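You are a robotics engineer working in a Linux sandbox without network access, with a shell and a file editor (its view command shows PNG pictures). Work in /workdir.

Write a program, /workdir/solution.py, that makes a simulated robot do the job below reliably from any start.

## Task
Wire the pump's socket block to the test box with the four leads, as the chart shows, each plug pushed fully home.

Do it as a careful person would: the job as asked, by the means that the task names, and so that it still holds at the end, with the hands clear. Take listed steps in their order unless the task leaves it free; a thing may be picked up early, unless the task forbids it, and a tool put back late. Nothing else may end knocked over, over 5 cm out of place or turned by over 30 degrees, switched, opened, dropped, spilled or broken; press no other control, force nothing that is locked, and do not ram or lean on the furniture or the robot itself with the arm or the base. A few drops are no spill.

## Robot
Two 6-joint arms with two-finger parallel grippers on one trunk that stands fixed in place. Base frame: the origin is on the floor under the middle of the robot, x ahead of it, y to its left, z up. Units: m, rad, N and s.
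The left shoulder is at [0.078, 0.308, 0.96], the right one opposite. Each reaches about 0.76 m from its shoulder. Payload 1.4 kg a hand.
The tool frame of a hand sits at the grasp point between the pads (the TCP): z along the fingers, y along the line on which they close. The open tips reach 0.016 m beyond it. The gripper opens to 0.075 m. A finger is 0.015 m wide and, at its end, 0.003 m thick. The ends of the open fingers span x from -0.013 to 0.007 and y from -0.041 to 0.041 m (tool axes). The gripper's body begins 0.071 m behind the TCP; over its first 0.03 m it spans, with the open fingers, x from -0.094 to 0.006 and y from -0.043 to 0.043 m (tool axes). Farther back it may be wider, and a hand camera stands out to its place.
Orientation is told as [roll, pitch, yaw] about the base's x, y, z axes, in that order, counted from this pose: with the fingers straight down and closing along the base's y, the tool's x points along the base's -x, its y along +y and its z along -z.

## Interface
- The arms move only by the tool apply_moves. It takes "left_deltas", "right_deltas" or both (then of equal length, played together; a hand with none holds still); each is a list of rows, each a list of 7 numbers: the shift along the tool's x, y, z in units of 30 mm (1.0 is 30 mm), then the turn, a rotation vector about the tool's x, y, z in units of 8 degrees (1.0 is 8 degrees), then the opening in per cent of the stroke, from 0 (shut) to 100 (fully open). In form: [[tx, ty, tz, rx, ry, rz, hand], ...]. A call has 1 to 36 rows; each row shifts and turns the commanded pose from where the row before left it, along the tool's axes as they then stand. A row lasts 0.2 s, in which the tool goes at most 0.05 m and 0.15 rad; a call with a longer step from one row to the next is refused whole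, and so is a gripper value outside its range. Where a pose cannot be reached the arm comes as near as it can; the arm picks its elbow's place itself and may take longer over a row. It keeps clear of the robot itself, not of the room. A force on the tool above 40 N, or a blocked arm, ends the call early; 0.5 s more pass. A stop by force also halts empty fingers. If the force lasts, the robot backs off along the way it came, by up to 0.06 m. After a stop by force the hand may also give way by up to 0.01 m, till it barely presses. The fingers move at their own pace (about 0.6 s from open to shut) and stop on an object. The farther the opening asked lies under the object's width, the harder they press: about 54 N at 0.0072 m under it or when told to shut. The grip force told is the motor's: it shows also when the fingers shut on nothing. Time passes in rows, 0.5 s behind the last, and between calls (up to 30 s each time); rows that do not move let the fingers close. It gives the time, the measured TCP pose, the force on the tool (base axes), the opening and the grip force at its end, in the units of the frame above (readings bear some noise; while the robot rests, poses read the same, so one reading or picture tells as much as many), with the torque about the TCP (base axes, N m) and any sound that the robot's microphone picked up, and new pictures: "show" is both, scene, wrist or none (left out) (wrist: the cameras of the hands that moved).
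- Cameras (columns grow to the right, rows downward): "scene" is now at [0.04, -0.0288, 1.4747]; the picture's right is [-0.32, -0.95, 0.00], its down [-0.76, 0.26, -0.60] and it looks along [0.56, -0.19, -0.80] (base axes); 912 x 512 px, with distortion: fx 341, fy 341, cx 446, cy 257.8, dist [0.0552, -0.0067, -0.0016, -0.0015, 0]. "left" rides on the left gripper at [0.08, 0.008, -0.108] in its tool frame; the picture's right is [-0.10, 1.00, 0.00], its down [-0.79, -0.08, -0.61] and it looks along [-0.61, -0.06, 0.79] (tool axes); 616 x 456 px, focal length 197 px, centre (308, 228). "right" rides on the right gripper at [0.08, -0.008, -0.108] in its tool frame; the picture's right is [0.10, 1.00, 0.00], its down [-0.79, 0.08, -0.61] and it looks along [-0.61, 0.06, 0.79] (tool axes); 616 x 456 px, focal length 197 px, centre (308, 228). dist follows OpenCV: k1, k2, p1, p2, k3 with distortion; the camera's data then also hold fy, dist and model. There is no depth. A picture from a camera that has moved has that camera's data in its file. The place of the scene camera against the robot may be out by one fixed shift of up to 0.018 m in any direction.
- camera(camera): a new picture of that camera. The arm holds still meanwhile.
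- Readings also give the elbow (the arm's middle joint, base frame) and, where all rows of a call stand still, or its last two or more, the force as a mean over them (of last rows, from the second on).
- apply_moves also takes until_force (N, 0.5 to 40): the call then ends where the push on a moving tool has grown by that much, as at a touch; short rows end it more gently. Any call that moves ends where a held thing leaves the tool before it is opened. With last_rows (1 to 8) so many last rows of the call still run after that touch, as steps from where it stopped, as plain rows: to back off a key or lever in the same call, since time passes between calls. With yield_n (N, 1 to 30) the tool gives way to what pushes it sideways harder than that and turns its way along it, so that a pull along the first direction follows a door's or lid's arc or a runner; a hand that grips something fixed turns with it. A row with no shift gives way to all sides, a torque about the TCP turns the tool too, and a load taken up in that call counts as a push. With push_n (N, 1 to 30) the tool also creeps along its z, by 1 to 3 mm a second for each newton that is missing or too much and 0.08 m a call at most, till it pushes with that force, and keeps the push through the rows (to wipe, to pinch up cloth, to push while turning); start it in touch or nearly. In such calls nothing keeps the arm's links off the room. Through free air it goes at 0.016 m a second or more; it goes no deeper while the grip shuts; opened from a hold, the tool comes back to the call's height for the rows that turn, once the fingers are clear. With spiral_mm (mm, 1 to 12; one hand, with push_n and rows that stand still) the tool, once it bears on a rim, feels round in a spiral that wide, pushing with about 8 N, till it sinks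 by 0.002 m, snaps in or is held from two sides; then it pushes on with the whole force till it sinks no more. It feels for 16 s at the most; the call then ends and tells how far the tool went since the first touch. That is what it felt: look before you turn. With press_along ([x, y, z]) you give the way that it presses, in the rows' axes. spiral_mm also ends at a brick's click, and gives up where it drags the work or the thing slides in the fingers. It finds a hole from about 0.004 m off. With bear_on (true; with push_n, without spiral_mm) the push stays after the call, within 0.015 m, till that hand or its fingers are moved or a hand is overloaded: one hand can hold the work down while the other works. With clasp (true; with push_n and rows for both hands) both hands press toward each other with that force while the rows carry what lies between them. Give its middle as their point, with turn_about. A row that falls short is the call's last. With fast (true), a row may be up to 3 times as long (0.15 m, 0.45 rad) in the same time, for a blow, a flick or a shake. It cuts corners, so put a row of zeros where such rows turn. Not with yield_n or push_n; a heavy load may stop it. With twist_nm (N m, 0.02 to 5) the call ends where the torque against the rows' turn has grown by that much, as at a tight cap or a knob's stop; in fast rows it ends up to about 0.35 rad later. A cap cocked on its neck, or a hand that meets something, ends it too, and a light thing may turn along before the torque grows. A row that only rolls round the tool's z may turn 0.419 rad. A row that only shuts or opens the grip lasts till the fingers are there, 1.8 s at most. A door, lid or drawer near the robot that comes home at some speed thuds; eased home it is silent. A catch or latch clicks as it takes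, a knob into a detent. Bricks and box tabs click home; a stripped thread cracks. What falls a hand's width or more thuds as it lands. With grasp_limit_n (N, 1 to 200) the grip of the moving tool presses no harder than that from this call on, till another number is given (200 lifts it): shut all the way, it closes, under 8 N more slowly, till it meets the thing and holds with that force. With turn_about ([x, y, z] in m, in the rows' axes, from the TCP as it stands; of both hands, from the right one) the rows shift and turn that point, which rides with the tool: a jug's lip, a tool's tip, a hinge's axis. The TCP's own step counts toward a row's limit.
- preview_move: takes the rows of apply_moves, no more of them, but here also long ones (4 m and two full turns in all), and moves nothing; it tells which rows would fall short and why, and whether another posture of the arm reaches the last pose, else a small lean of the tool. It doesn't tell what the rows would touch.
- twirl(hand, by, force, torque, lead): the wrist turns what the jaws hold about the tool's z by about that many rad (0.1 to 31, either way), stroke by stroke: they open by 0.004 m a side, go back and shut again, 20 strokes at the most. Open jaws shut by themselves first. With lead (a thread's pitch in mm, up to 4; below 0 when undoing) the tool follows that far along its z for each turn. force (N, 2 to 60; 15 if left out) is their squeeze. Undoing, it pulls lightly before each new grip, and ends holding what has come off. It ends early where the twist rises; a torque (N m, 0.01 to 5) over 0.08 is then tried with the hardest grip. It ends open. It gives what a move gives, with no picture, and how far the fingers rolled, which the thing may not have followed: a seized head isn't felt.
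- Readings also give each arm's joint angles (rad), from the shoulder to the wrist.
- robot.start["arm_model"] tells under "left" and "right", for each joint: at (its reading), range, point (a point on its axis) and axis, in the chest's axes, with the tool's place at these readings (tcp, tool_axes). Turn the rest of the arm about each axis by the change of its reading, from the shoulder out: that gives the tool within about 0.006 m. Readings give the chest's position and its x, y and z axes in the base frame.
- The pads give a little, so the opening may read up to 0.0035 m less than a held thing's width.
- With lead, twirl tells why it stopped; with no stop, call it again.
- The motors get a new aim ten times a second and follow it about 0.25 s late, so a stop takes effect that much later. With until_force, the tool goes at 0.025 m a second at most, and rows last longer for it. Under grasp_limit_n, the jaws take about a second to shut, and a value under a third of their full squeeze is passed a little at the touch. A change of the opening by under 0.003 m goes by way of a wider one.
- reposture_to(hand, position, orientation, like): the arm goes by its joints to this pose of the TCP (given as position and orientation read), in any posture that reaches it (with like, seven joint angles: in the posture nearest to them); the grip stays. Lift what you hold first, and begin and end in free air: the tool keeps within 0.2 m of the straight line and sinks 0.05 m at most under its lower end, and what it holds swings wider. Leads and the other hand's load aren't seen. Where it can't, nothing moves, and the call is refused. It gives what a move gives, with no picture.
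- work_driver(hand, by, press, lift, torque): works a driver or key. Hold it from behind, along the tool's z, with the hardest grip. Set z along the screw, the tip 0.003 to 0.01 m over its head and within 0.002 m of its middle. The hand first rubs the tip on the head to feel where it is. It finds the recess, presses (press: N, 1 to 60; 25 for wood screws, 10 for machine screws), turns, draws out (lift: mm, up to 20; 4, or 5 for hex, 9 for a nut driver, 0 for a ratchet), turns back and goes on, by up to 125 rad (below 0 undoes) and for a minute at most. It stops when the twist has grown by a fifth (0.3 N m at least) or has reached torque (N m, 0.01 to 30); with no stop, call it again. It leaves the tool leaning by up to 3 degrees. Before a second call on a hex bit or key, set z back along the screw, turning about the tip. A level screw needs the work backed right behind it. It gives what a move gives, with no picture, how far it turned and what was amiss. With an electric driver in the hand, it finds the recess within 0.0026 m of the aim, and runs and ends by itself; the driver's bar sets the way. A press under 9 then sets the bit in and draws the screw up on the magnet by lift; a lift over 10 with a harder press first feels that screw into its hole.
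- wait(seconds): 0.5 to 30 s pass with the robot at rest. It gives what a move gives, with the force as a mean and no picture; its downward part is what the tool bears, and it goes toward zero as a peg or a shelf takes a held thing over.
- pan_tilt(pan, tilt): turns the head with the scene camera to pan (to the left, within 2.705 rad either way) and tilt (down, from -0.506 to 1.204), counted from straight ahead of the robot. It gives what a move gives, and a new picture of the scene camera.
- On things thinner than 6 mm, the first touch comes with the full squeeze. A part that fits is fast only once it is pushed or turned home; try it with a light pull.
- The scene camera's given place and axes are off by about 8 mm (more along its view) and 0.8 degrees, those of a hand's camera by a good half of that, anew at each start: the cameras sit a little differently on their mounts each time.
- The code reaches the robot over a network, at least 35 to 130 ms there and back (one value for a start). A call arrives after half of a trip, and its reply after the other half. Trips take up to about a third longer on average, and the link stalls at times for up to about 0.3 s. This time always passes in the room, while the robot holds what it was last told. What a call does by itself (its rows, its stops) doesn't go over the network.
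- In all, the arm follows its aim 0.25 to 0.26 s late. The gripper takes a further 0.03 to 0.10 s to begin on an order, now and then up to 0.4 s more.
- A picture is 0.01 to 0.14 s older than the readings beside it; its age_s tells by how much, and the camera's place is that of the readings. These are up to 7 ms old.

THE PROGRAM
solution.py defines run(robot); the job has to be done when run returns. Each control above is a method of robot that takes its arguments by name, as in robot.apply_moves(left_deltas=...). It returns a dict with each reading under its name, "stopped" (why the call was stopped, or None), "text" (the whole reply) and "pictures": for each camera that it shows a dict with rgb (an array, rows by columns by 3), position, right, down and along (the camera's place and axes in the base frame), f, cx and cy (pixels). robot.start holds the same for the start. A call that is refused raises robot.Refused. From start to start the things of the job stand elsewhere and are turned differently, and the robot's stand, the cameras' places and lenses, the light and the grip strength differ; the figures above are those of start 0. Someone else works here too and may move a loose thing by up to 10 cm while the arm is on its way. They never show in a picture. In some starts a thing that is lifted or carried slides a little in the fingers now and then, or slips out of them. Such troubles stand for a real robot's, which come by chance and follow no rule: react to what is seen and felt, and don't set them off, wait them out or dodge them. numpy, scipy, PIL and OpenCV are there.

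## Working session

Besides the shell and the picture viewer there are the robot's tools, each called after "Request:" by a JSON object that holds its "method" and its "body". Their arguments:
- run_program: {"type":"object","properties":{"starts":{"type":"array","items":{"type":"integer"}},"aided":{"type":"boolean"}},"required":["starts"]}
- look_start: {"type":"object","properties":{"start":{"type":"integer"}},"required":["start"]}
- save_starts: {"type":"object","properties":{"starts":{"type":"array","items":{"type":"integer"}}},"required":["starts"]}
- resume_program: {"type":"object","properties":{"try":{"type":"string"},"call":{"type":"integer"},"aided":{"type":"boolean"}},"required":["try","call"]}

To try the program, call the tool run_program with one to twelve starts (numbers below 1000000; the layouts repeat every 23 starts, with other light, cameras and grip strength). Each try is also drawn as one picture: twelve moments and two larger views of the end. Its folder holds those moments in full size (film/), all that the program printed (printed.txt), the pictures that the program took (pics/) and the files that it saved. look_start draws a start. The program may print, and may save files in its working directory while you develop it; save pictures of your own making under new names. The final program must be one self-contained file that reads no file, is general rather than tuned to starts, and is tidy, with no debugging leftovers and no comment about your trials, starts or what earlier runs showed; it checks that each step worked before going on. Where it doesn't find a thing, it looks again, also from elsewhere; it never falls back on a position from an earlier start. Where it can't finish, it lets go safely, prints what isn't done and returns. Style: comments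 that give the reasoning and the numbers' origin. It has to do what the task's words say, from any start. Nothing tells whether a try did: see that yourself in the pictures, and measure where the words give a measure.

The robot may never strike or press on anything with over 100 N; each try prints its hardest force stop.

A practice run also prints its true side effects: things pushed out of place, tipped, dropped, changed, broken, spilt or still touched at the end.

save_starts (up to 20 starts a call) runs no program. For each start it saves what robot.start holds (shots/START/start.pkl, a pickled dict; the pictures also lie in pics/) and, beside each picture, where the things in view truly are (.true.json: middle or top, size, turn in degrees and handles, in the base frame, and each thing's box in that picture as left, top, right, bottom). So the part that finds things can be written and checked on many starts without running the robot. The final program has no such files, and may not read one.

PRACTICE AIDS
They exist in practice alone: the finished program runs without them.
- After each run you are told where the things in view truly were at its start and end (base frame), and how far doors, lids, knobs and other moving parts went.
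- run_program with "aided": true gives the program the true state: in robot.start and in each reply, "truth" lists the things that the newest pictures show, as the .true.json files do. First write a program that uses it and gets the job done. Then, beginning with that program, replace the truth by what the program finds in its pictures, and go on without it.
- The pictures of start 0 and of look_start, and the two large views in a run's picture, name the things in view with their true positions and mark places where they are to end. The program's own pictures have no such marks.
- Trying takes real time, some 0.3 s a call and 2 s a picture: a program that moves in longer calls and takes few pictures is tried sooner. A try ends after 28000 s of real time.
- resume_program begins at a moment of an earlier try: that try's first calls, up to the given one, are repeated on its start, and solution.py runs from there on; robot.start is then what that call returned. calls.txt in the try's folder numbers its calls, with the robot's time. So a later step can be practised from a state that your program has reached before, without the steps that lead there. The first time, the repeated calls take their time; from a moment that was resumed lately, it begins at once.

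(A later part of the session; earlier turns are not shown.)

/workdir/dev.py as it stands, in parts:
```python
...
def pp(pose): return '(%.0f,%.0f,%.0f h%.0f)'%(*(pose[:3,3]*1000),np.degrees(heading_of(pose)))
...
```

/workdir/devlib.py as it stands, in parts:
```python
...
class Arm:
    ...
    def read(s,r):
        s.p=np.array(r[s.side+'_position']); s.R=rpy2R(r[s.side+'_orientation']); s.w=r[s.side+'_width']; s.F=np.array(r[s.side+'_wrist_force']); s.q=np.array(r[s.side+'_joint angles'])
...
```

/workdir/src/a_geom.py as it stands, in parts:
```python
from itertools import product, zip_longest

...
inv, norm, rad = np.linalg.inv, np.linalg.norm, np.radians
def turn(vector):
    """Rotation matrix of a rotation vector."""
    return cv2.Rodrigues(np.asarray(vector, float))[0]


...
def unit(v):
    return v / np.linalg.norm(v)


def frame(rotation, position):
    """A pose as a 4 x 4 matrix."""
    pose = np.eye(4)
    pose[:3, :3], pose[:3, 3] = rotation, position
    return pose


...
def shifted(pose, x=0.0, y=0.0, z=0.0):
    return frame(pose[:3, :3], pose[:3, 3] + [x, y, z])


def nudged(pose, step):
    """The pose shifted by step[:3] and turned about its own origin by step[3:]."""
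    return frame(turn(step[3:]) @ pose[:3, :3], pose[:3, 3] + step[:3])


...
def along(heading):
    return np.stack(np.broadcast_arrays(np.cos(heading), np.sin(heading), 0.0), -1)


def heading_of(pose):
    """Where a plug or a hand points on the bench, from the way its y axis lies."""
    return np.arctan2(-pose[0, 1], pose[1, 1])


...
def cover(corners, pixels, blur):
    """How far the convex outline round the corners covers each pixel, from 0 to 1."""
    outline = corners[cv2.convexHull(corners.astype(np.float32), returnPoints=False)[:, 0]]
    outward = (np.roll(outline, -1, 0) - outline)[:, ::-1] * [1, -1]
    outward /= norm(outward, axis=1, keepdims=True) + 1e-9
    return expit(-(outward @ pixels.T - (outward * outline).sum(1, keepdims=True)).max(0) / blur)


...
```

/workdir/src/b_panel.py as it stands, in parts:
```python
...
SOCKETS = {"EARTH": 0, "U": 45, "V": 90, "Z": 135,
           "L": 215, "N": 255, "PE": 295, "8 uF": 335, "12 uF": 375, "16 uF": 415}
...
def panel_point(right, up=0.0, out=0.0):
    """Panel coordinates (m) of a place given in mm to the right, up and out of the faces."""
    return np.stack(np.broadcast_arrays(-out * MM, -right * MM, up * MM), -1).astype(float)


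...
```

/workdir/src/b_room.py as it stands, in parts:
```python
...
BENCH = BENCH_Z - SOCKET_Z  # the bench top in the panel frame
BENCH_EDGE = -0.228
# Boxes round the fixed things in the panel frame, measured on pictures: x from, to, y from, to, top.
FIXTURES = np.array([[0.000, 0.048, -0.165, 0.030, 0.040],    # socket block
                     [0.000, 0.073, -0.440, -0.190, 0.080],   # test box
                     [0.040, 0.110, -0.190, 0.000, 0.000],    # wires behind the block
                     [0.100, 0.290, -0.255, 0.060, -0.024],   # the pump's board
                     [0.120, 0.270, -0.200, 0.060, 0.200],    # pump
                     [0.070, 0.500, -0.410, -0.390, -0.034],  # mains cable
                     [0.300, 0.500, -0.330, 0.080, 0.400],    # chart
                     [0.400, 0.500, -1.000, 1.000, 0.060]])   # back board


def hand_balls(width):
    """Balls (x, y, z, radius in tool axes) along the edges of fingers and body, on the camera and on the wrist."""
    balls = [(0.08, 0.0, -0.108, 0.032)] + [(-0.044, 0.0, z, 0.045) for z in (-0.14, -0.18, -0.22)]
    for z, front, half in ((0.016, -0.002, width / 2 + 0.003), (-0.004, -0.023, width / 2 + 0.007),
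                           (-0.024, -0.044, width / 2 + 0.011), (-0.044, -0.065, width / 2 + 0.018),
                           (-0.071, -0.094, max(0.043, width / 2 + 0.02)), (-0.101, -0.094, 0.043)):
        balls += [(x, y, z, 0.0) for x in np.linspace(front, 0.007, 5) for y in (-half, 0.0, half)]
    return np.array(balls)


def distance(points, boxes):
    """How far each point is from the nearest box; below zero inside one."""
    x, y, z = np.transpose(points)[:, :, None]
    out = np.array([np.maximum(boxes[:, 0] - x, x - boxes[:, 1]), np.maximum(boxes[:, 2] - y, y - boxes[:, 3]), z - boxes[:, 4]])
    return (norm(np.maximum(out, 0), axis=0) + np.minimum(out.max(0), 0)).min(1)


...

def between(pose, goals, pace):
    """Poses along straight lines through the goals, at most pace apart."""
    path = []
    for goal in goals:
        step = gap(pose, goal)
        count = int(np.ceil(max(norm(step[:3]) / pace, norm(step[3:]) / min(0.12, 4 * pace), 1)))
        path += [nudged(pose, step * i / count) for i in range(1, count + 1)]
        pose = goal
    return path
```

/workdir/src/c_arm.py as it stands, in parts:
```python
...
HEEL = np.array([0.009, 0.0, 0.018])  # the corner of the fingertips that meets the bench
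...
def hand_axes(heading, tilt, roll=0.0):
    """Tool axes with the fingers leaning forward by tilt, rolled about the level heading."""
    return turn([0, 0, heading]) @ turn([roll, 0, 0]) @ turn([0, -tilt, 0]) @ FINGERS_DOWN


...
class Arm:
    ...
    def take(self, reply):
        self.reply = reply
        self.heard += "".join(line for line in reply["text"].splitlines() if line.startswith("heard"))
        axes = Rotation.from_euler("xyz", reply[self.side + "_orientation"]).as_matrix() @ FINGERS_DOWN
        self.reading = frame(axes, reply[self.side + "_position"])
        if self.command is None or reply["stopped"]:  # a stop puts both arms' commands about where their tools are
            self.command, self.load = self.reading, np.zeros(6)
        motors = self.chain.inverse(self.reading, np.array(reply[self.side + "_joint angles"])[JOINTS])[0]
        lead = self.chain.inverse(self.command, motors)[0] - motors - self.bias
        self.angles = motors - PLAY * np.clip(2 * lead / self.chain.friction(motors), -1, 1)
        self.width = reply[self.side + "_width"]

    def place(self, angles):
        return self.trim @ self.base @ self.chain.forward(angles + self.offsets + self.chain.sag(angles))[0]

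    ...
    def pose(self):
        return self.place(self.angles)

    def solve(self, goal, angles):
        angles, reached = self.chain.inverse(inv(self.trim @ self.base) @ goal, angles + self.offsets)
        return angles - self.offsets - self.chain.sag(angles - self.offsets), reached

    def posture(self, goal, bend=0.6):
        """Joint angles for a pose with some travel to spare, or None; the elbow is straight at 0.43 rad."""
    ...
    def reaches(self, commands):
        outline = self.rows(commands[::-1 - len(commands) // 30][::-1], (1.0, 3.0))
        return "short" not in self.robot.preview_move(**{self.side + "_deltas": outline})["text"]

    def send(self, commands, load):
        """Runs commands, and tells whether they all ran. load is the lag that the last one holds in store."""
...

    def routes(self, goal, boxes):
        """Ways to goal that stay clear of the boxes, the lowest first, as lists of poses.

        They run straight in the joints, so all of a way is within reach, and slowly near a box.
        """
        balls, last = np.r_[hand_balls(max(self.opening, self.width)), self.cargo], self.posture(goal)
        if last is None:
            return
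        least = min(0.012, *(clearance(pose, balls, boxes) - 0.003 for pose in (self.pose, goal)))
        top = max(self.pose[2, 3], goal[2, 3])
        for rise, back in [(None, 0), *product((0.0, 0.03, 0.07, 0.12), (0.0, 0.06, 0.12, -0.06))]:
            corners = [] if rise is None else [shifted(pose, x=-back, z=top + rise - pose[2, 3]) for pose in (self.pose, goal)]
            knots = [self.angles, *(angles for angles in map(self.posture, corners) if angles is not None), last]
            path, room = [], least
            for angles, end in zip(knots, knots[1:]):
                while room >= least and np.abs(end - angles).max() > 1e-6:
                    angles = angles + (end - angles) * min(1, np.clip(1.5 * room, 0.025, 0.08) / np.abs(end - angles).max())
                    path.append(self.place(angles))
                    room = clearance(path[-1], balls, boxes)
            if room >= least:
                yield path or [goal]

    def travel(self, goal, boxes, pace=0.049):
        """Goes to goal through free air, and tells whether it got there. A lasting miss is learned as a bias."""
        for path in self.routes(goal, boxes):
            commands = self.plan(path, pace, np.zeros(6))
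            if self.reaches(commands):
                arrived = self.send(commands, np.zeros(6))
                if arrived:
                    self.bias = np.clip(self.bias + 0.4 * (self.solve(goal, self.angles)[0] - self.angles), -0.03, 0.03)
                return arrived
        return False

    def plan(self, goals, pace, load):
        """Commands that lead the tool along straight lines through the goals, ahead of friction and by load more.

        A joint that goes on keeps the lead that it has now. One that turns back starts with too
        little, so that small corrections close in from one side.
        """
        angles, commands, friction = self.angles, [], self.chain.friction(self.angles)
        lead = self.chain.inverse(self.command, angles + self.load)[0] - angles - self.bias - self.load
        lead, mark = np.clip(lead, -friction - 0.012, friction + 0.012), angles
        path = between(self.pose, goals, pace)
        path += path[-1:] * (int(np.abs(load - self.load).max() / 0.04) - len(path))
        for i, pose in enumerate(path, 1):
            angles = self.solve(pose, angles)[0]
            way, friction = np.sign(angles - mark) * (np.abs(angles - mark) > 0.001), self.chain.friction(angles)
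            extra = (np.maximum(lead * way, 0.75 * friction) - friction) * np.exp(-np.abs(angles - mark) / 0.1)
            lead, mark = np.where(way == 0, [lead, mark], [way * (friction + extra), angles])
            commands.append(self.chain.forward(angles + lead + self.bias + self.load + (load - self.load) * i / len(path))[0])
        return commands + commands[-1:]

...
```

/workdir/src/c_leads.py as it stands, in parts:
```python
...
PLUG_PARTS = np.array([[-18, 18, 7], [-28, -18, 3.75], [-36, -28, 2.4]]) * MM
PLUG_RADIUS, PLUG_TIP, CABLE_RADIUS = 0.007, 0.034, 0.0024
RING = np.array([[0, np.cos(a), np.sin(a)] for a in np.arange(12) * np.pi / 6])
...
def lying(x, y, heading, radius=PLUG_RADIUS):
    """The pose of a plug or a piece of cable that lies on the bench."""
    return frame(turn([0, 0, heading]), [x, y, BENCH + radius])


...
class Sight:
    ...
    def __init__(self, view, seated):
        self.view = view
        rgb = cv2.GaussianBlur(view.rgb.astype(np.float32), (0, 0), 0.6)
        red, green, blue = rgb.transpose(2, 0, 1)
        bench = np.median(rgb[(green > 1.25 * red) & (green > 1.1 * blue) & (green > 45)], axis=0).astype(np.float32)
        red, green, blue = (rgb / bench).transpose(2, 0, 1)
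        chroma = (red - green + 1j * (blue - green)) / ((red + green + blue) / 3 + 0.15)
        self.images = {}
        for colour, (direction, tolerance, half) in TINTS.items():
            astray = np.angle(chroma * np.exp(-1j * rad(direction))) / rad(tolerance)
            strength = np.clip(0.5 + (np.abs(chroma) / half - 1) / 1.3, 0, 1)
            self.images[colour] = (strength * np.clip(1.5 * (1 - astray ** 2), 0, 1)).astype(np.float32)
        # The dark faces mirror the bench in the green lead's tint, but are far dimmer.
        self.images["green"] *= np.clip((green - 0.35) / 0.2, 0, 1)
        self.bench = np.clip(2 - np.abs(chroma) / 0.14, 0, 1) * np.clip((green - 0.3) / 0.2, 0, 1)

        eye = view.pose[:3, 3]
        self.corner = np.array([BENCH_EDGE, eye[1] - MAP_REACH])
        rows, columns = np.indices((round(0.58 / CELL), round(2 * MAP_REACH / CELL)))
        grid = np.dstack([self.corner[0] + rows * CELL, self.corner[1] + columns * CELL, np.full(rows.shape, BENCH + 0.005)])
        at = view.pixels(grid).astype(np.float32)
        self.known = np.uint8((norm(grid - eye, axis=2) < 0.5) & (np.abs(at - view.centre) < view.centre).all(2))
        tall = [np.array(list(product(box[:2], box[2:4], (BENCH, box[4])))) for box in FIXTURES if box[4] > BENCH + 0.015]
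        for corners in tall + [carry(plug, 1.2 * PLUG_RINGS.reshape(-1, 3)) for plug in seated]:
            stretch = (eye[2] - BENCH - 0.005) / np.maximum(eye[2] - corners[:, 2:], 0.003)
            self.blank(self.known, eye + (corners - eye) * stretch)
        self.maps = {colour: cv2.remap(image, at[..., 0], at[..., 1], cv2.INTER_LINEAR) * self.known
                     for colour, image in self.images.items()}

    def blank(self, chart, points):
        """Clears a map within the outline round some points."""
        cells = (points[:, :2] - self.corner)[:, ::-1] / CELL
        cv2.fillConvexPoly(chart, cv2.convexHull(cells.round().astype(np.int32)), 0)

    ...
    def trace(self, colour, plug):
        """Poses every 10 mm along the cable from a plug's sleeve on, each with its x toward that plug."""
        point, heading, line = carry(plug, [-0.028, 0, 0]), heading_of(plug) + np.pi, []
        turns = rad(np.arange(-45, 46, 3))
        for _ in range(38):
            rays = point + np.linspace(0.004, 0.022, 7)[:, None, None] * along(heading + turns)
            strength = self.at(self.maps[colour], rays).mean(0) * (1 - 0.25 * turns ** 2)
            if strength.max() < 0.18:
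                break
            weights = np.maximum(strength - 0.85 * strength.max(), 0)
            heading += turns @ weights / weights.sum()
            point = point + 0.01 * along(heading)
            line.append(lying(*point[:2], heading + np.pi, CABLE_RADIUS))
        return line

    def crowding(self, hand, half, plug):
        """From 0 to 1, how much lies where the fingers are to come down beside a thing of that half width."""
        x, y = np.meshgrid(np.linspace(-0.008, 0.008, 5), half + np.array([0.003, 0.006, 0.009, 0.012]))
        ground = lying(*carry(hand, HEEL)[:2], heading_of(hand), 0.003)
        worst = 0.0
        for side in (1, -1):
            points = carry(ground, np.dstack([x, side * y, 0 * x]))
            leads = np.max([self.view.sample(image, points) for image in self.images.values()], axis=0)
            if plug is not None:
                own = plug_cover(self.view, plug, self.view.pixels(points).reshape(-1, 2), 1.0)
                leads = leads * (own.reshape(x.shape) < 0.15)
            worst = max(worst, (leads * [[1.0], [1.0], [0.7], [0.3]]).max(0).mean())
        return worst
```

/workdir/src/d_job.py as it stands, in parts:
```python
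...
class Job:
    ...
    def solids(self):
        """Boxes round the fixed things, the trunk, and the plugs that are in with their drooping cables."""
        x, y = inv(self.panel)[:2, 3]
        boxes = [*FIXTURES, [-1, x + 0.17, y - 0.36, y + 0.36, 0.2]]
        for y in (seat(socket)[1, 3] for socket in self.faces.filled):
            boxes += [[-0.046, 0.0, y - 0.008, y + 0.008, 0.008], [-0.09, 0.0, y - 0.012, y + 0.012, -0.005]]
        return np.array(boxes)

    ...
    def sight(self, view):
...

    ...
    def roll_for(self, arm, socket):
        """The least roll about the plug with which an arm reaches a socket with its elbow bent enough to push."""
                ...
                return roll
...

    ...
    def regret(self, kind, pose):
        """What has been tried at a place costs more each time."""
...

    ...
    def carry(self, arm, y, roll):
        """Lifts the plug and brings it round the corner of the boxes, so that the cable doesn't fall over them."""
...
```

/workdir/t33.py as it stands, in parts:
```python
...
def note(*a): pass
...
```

View /workdir/v/a.png

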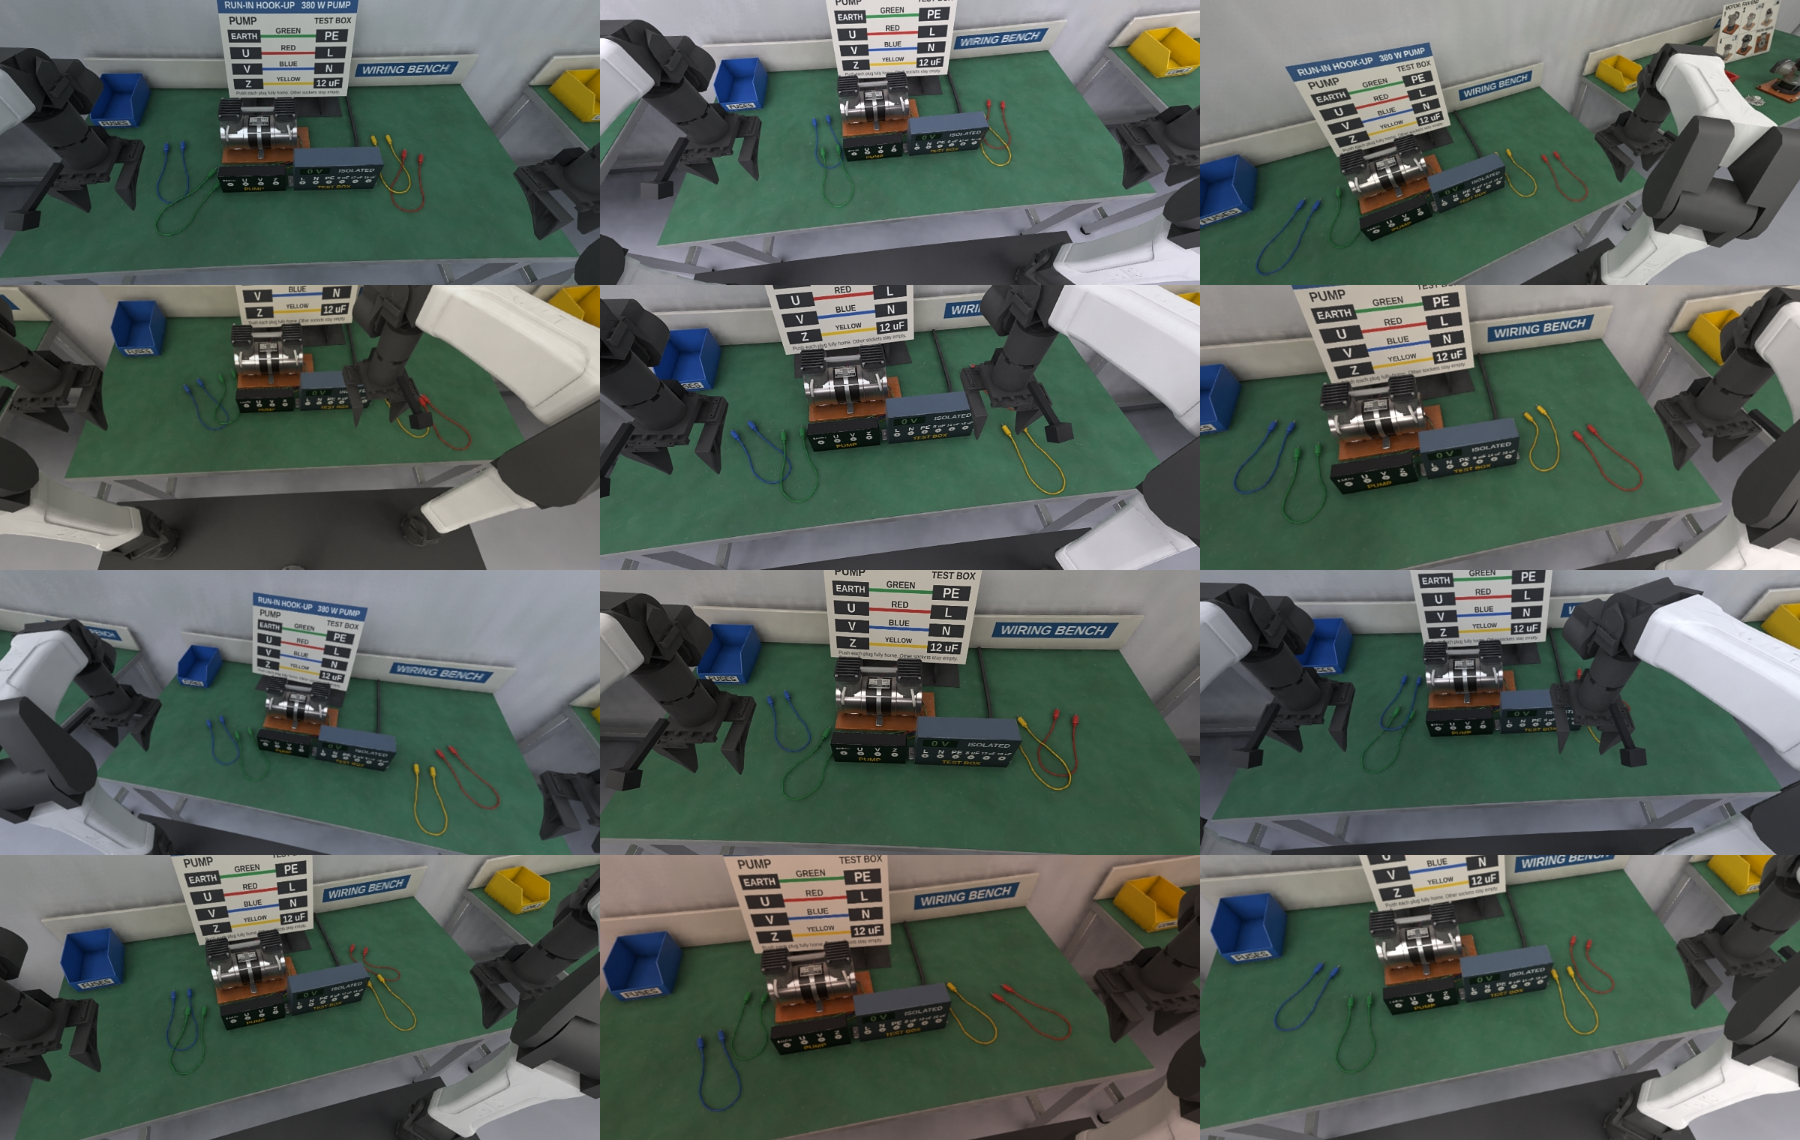

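```bash
cd /workdir; python3 - <<'E'
import re
def sub(path,a,b,cnt=1):
    s=open(path).read(); assert s.count(a)>=1,(path,a); open(path,'w').write(s.replace(a,b,cnt))
sub('src/a_geom.py','from itertools import product, zip_longest','from collections import namedtuple\nfrom functools import lru_cache\nfrom itertools import islice, product, zip_longest')
s=open('src/b_room.py').read()
a=s.index('FIXTURES = '); b=s.index('def hand_balls')
s=s[:a]+'''FIXTURES = np.array([[0.000, 0.048, -0.165, 0.030, 0.040],    # socket block
                     [0.000, 0.073, -0.440, -0.190, 0.080],   # test box
                     [0.010, 0.060, -0.456, -0.440, -0.022],  # its bracket
                     [0.040, 0.110, -0.190, 0.000, -0.020],   # wires behind the block
                     [0.103, 0.265, -0.235, 0.047, -0.032],   # the pump's board
                     [0.135, 0.235, -0.215, 0.040, 0.085],    # its motor
                     [0.135, 0.235, -0.190, 0.020, 0.160],    # its heads
                     [0.070, 0.500, -0.410, -0.390, -0.034],  # mains cable
                     [0.300, 0.500, -0.330, 0.110, 0.400],    # chart
                     [0.265, 0.500, 0.345, 0.520, 0.040],     # bin
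                     [0.400, 0.500, -1.000, 1.000, 0.060]])   # back board


'''+s[b:]
a=s.index('def distance('); b=s.index('def between')
s=s[:a]+'''def clearances(pose, balls, boxes):
    """How far the balls of a hand stay from each box; below zero inside it."""
    x, y, z = carry(pose, balls[:, :3]).T[:, :, None]
    out = np.array([np.maximum(boxes[:, 0] - x, x - boxes[:, 1]), np.maximum(boxes[:, 2] - y, y - boxes[:, 3]), z - boxes[:, 4]])
    return (norm(np.maximum(out, 0), axis=0) + np.minimum(out.max(0), 0) - balls[:, 3:]).min(0)


'''+s[b:]
s=s.replace('def hand_balls(width):','@lru_cache\ndef hand_balls(width):')
open('src/b_room.py','w').write(s)

s=open('src/c_arm.py').read()
a=s.index('    def routes('); b=s.index('    def plan(')
s=s[:a]+'''    def routes(self, goal, boxes):
        """Ways to goal that stay clear of the boxes, the shortest first, as lists of poses.

        They run straight in the joints, so all of a way is within reach, and slowly near a box.
        """
        balls, last = np.r_[hand_balls(max(self.opening, self.width)), self.cargo], self.posture(goal)
        if last is None:
            return
        least = np.minimum(clearances(self.pose, balls, boxes), clearances(goal, balls, boxes)).clip(None, 0.015) - 0.003

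        @lru_cache(None)
        def leg(angles, end):
            angles, path, rooms = np.array(angles), [], np.zeros(1)
            while np.abs(end - angles).max() > 1e-6:
                angles = angles + (end - angles) * min(1, np.clip(1.5 * rooms.min(), 0.025, 0.08) / np.abs(end - angles).max())
                path.append(self.place(angles))
                rooms = clearances(path[-1], balls, boxes)
                if (rooms < least).any():
                    return None
            return path

        def corners(pose):
            poses = [shifted(pose, x=-back, z=rise) for back, rise in product((0.0, 0.06, 0.12, -0.06), (0.02, 0.06, 0.11, 0.17))]
            return [tuple(angles) for angles in map(self.posture, poses) if angles is not None]

        first, last = tuple(self.angles), tuple(last)
        if leg(first, last) is not None:
            yield leg(first, last) or [goal]
        ways = list(product([first], [first, *corners(self.pose)], [last, *corners(goal)], [last]))[1:]
        for _, out, back, _ in sorted(ways, key=lambda way: norm(np.diff(way, axis=0), axis=1).sum()):
            if all(leg(*ends) is not None for ends in ((first, out), (back, last), (out, back))):
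                yield leg(first, out) + leg(out, back) + leg(back, last)

    def travel(self, goal, boxes, pace=0.049):
        """Goes to goal through free air, and tells whether it got there. A lasting miss is learned as a bias."""
        for path in islice(self.routes(goal, boxes), 0, 24, 3):
            commands = self.plan(path, pace, np.zeros(6))
            if self.reaches(commands):
                arrived = self.send(commands, np.zeros(6))
                if arrived:
                    self.bias = np.clip(self.bias + 0.4 * (self.solve(goal, self.angles)[0] - self.angles), -0.03, 0.03)
                return arrived
        return False

'''+s[b:]
s=s.replace('''        self.width = reply[self.side + "_width"]
''','''        self.width, self.squeeze = reply[self.side + "_width"], reply[self.side + "_grasp_force"]
''')
open('src/c_arm.py','w').write(s)

sub('src/c_leads.py','norm(grid - eye, axis=2) < 0.5)','norm(grid - eye, axis=2) < 0.62)')
sub('src/c_leads.py','''            stretch = (eye[2] - BENCH - 0.005) / np.maximum(eye[2] - corners[:, 2:], 0.003)
            self.blank(self.known, eye + (corners - eye) * stretch)
''','''            self.blank(self.known, self.ground(corners))
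''')
sub('src/c_leads.py','''    def blank(self, chart, points):''','''    def ground(self, points):
        """The places on the maps that these points cover."""
        eye = self.view.pose[:3, 3]
        return eye + (points - eye) * (eye[2] - BENCH - 0.005) / np.maximum(eye[2] - points[:, 2:], 0.003)

    def blank(self, chart, points):''')
E
cat > src/d_plan.py <<'E'


# ---------------------------------------------------------------- choosing what to do next
# The chart. Earth goes on first, then the leads that lie next to the boxes, as they are in the others' way.
# Each lead goes first into the socket that is nearer to where it lies.
CHART = {"green": ("EARTH", "PE"), "yellow": ("12 uF", "Z"), "blue": ("V", "N"), "red": ("L", "U")}
MIDDLE = -0.205  # y of the panel's middle; the boxes end 0.245 m to either side of it
# The fingers' front edge slopes by 44 degrees: at this tilt it is upright and clears the faces,
# and the camera still clears the bench.
TILT = rad(44)
PLUG_OPENING, CABLE_OPENING = 0.026, 0.022  # 6 mm and 8 mm to spare on either side
CABLE_LENGTH = 0.40
HOME = -0.016  # x of a barrel's middle when its front is against the socket
STAGE = -0.09  # x of the hand where a carried plug is lined up with its socket

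# One end of a lead: how doubtful it is, its plug's pose, its traced cable, and whether the plug itself shows.
End = namedtuple("End", "doubt plug line seen")


def cheapest(ways, default=None):
    return min(ways, key=lambda way: way[0], default=default)


def astride(thing, tilt, swing=0.0):
    """The hand's pose with its fingertips on the bench, on either side of a lying thing's origin."""
    axes = hand_axes(heading_of(thing) + swing, tilt)
    return frame(axes, [*thing[:2, 3], BENCH] - axes @ HEEL)


def grasp_of(plug, swing=0.0):
    """The fingers take the barrel just behind its middle, so that they stay off the face when it is home."""
    return astride(plug @ frame(np.eye(3), [-0.004, 0, 0]), TILT, swing)


HELD = inv(grasp_of(lying(0, 0, 0))) @ lying(0, 0, 0)  # a plug's pose in tool axes


def seat(socket, roll=0.0, out=0.0):
    """The pose of a plug in a socket."""
    return frame(turn([roll, 0, 0]), panel_point(SOCKETS[socket]) + [HOME - out, 0, 0])


def trailing(plug, anchor, length):
    """Where a plug comes to lie when that much of its cable is drawn to an anchor, like a string."""
    sleeve = plug[:2, 3] - SLEEVE * plug[:2, 0]
    travel = norm(sleeve - anchor) - length
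    if travel <= 0:
        return plug
    way = unit(sleeve - anchor)
    facing = unit(plug[:2, 0] + np.expm1(travel / 0.04) * way)
    return lying(*(sleeve - travel * way + SLEEVE * facing), np.arctan2(facing[1], facing[0]))


def towed(plug, socket):
    """Where a plug is drawn, round the boxes' corner if need be, when its mate is carried to a socket."""
    anchor, length = np.array([STAGE - 0.05, seat(socket)[1, 3]]), CABLE_LENGTH - 0.01
    side = np.sign(plug[1, 3] - MIDDLE)
    to_corner, to_plug = [-0.005, MIDDLE + side * 0.245] - anchor, plug[:2, 3] - anchor
    if plug[0, 3] > 0 and side * (to_corner[0] * to_plug[1] - to_corner[1] * to_plug[0]) < 0:
        anchor, length = anchor + to_corner, length - norm(to_corner)
    return trailing(plug, anchor, length)


def grasps(sight, plug, arms, solids):
    """Ways to take a plug that shows, as (cost, arm, hand pose). The fingers turn it straight as they shut."""
    for swing in rad([0, -10, 10, -20, 20]):
        hand = grasp_of(plug, swing)
        room = clearances(hand, hand_balls(PLUG_OPENING), solids).min()
        for arm in arms if room > 0.004 else []:
            angles = arm.posture(hand, 0.8)
            if angles is not None:
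                awkward = abs(swing) + 40 * max(0.014 - room, 0) + 0.5 * max(1.3 - angles[2], 0)
                yield awkward + 4 * sight.crowding(hand, PLUG_RADIUS, plug), arm, hand


class Outlook:
    """Weighs what can be done about one lead, as one picture shows it. A drag costs about 1.

    The hand needs 0.17 m of free bench behind a plug, and room at its sides. A plug that lacks
    it, lies too far away, or would be towed against a box by its mate, is first dragged out by its cable.
    """

    def __init__(self, job, sight, colour, socket):
        self.job, self.sight, self.colour, self.socket = job, sight, colour, socket
        self.solids, self.foreseen = job.solids(), {}
        self.able = [arm for arm in job.arms if job.roll_for(arm, socket) is not None]
        self.seated = [seat(socket) for socket in CHART[colour] if socket in job.faces.filled]
        self.ends = sorted(self.find_ends(), key=lambda end: end.doubt)[:2 - len(self.seated)]
        self.takes = [cheapest(grasps(sight, end.plug, self.able if end.seen else [], self.solids), (np.inf, None, None))
                      for end in self.ends]
        self.takes = [(cost + job.regret("take", end.plug), arm, hand) for end, (cost, arm, hand) in zip(self.ends, self.takes)]

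    def find_ends(self):
        """The plugs in sight, and one that is guessed from where the cable of a known one runs out."""
        ends = []
        for agreement, plug in self.sight.plugs(self.colour):
            line = self.sight.trace(self.colour, plug)
            # A plug agrees with its outline by 0.65 or more; a raised cable, which looks thick, by up to 0.6.
            doubt = 25 * max(0.67 - agreement, 0) + 0.5 * max(3 - len(line), 0) + self.job.regret("look", plug)
            note("   seen", self.colour, pp(plug), "%.2f" % agreement, len(line), "doubt %.1f" % doubt)
            if doubt < 4:
                ends.append(End(doubt, plug, line, True))
        if self.seated:
            start, on = self.sight.ground(carry(self.seated[0], [[-SLEEVE - 0.008, 0, 0], [-SLEEVE - 0.025, 0, -0.003]]))
            facing = unit(start - on)
            line = self.sight.trace(self.colour, lying(*(start + SLEEVE * facing)[:2], np.arctan2(facing[1], facing[0])))
        else:
            line = cheapest(ends).line if ends else []
        if len(line) >= 22:
            line = [piece @ ABOUT for piece in line[::-1]]
            rest = min(CABLE_LENGTH - 0.01 * len(line), 0.06)
            unseen = [line[0] @ frame(np.eye(3), [x, 0, 0]) for x in np.arange(rest, 0.005, -0.01)]
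            plug = lying(*carry(line[0], [rest + SLEEVE, 0, 0])[:2], heading_of(line[0]))
            ends.append(End(2.5, plug, [None] * len(unseen) + line, False))
        return ends

    def hard(self, plug):
        """The cost of a plug that can't be taken: more than a drag, and the more the farther it is from a good place."""
        side = 1 if plug[1, 3] > MIDDLE else -1
        beside = any(arm.sign == side for arm in self.able)
        haven = [-0.02, MIDDLE + side * 0.36] if beside else [-0.13, MIDDLE - side * 0.15]
        return 2.6 + 4 * norm(plug[:2, 3] - haven)

    def prospect(self, plug):
        """The cost of taking a plug at a place that is only foreseen, and so gets wider margins."""
        cell = tuple(np.round([plug[0, 3] / 0.015, plug[1, 3] / 0.015, heading_of(plug) / 0.2]))
        if cell not in self.foreseen:
            hand, costs = grasp_of(plug), [self.hard(plug)]
            room = clearances(hand, hand_balls(PLUG_OPENING), self.solids).min()
            for angles in (arm.posture(hand, 1.0) for arm in self.able if room > 0.012):
                if angles is not None:
                    costs.append(30 * max(0.035 - room, 0) + max(1.3 - angles[2], 0) + 0.25 * abs(heading_of(plug))
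                                 + 5 * max(-0.05 - plug[0, 3], 0) + self.sight.crowding(hand, 0.012, None, self.colour))
            self.foreseen[cell] = min(costs)
        return self.foreseen[cell]

    def orders(self, plugs):
        """With the loose plugs at these places: for each, the cost of taking it first and its mate after it."""
        def cost(i, plug, later):
            as_seen = self.takes[i][0] + later if plug is self.ends[i].plug else np.inf
            return min(as_seen, self.prospect(plug) if later or plug is not self.ends[i].plug else self.hard(plug))

        return [cost(i, first, 0) + sum(cost(j, towed(mate, self.socket), 1) for j, mate in enumerate(plugs) if j != i)
                for i, first in enumerate(plugs)]

    def pinch(self, piece, plug):
        """The best way to pinch a piece of cable, as (cost, arm, hand pose), or None."""
        ways = []
        for about, swing, tilt in product((0, np.pi), rad([0, -25, 25]), rad([20, 10, 35])):
            hand = astride(piece, tilt, about + swing)
            room = clearances(hand, hand_balls(CABLE_OPENING), self.solids).min()
            if room > 0.006 and np.cos(heading_of(hand)) > -0.35:
                ways.append((0.7 * abs(swing) + 0.4 * abs(tilt - rad(20)) + 30 * max(0.015 - room, 0), hand))
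        for cost, hand in sorted(ways, key=lambda way: way[0]):
            for arm in sorted(self.job.arms, key=lambda arm: -arm.sign * (piece[1, 3] - MIDDLE)):
                if arm.posture(hand, 0.8) is not None:
                    crowd = self.sight.crowding(astride(piece, TILT), CABLE_RADIUS + 0.0015, plug)
                    return cost + 4 * crowd + self.job.regret("pinch", piece), arm, hand
        return None

    def drags(self):
        """Ways to drag the lead, as (cost, arm, piece of cable, hand at the pinch and at the end, cable to spare)."""
        for i, end in enumerate(self.ends):
            for count, piece in list(enumerate(end.line, 1))[1:22:2]:
                way = None if piece is None else self.pinch(piece, end.plug if end.seen else None)
                if way is None:
                    continue
                cost, arm, hand = way
                lengths = [0.01 * count if j == i else CABLE_LENGTH - 0.01 * count for j in range(len(self.ends))]
                for facing, far in product(rad(np.arange(-135, 136, 22.5)), (0.04, 0.07, 0.11, 0.15, 0.19, 0.24)):
                    shift = -far * along(facing)
                    # Near its plug the cable is turned along the way, so that the plug trails straight.
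                    twist = np.clip(np.angle(np.exp(1j * (facing - heading_of(piece)))), -0.6, 0.6) * (count < 12)
                    held = nudged(piece, np.r_[shift, 0, 0, twist])
                    if (held[0, 3] > BENCH_EDGE + 0.04 and abs(held[1, 3] - MIDDLE) < 0.53 and
                            all(norm(held[:2, 3] - plug[:2, 3]) < CABLE_LENGTH - 0.01 * count - 0.02 for plug in self.seated)):
                        # The first 30 mm on either side of the fingers stay straight.
                        stiff = [min(length, 0.03) * (1 if j == i else -1) for j, length in enumerate(lengths)]
                        plugs = [trailing(other.plug, carry(held, [x, 0, 0])[:2], length - abs(x))
                                 for other, length, x in zip(self.ends, lengths, stiff)]
                        if any(norm(plug[:2, 3] - other.plug[:2, 3]) > 0.02 for plug, other in zip(plugs, self.ends)):
                            yield (0.7 + cost + 1.5 * far + min(self.orders(plugs)), arm, piece, hand,
                                   nudged(hand, np.r_[shift, 0, 0, twist]), plugs[i])

    def options(self):
        """What to do, as (cost, method, its arguments). The cost counts from the lead as it lies now."""
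        if not self.ends:
            return
        orders = self.orders([end.plug for end in self.ends])
        doubt = sum(end.doubt for end in self.ends) + 3 * (2 - len(self.seated) - len(self.ends))
        note("   orders", np.array(orders), np.array([take[0] for take in self.takes]), [pp(end.plug) for end in self.ends if not end.seen])
        for end, order, (cost, arm, hand) in zip(self.ends, orders, self.takes):
            if arm is not None:
                extra = max(cost - self.hard(end.plug), 0)
                yield doubt + extra + order - min(orders), self.job.fit_plug, (arm, self.colour, self.socket, end.plug, hand)
        if min(orders) > 1.3:
            balls = hand_balls(CABLE_OPENING)
            for cost, arm, piece, hand, goal, plug in sorted(self.drags(), key=lambda way: way[0]):
                if (min(clearances(pose, balls, self.solids).min() for pose in between(hand, [goal], 0.02)) > 0.004
                        and arm.posture(goal, 0.7) is not None):
                    note("   drag", "%.1f" % cost, pp(hand), pp(goal), "->", pp(plug))
                    yield doubt + cost - min(orders), self.job.drag, (arm, self.colour, piece, hand, goal)
                    break
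E
python3 - <<'E'
def sub(path,a,b,cnt=1):
    s=open(path).read(); assert s.count(a)>=1,(path,a); open(path,'w').write(s.replace(a,b,cnt))
p='/workdir/src/c_leads.py'
sub(p,'PLUG_RADIUS, PLUG_TIP, CABLE_RADIUS = 0.007, 0.034, 0.0024','PLUG_RADIUS, PLUG_TIP, SLEEVE, CABLE_RADIUS = 0.007, 0.034, 0.028, 0.0024\nABOUT = np.diag([-1.0, -1.0, 1.0, 1.0])  # turns a lying thing end for end')
sub(p,'carry(plug, [-0.028, 0, 0])','carry(plug, [-SLEEVE, 0, 0])')
sub(p,'def crowding(self, hand, half, plug):','def crowding(self, hand, half, plug, ignored=None):')
sub(p,'for image in self.images.values()], axis=0)','for colour, image in self.images.items() if colour != ignored], axis=0)')
E
git -C /workdir status 2>/dev/null | head -1; mv src/d_job.py src/e_job.py
```

```text
(no output)
```

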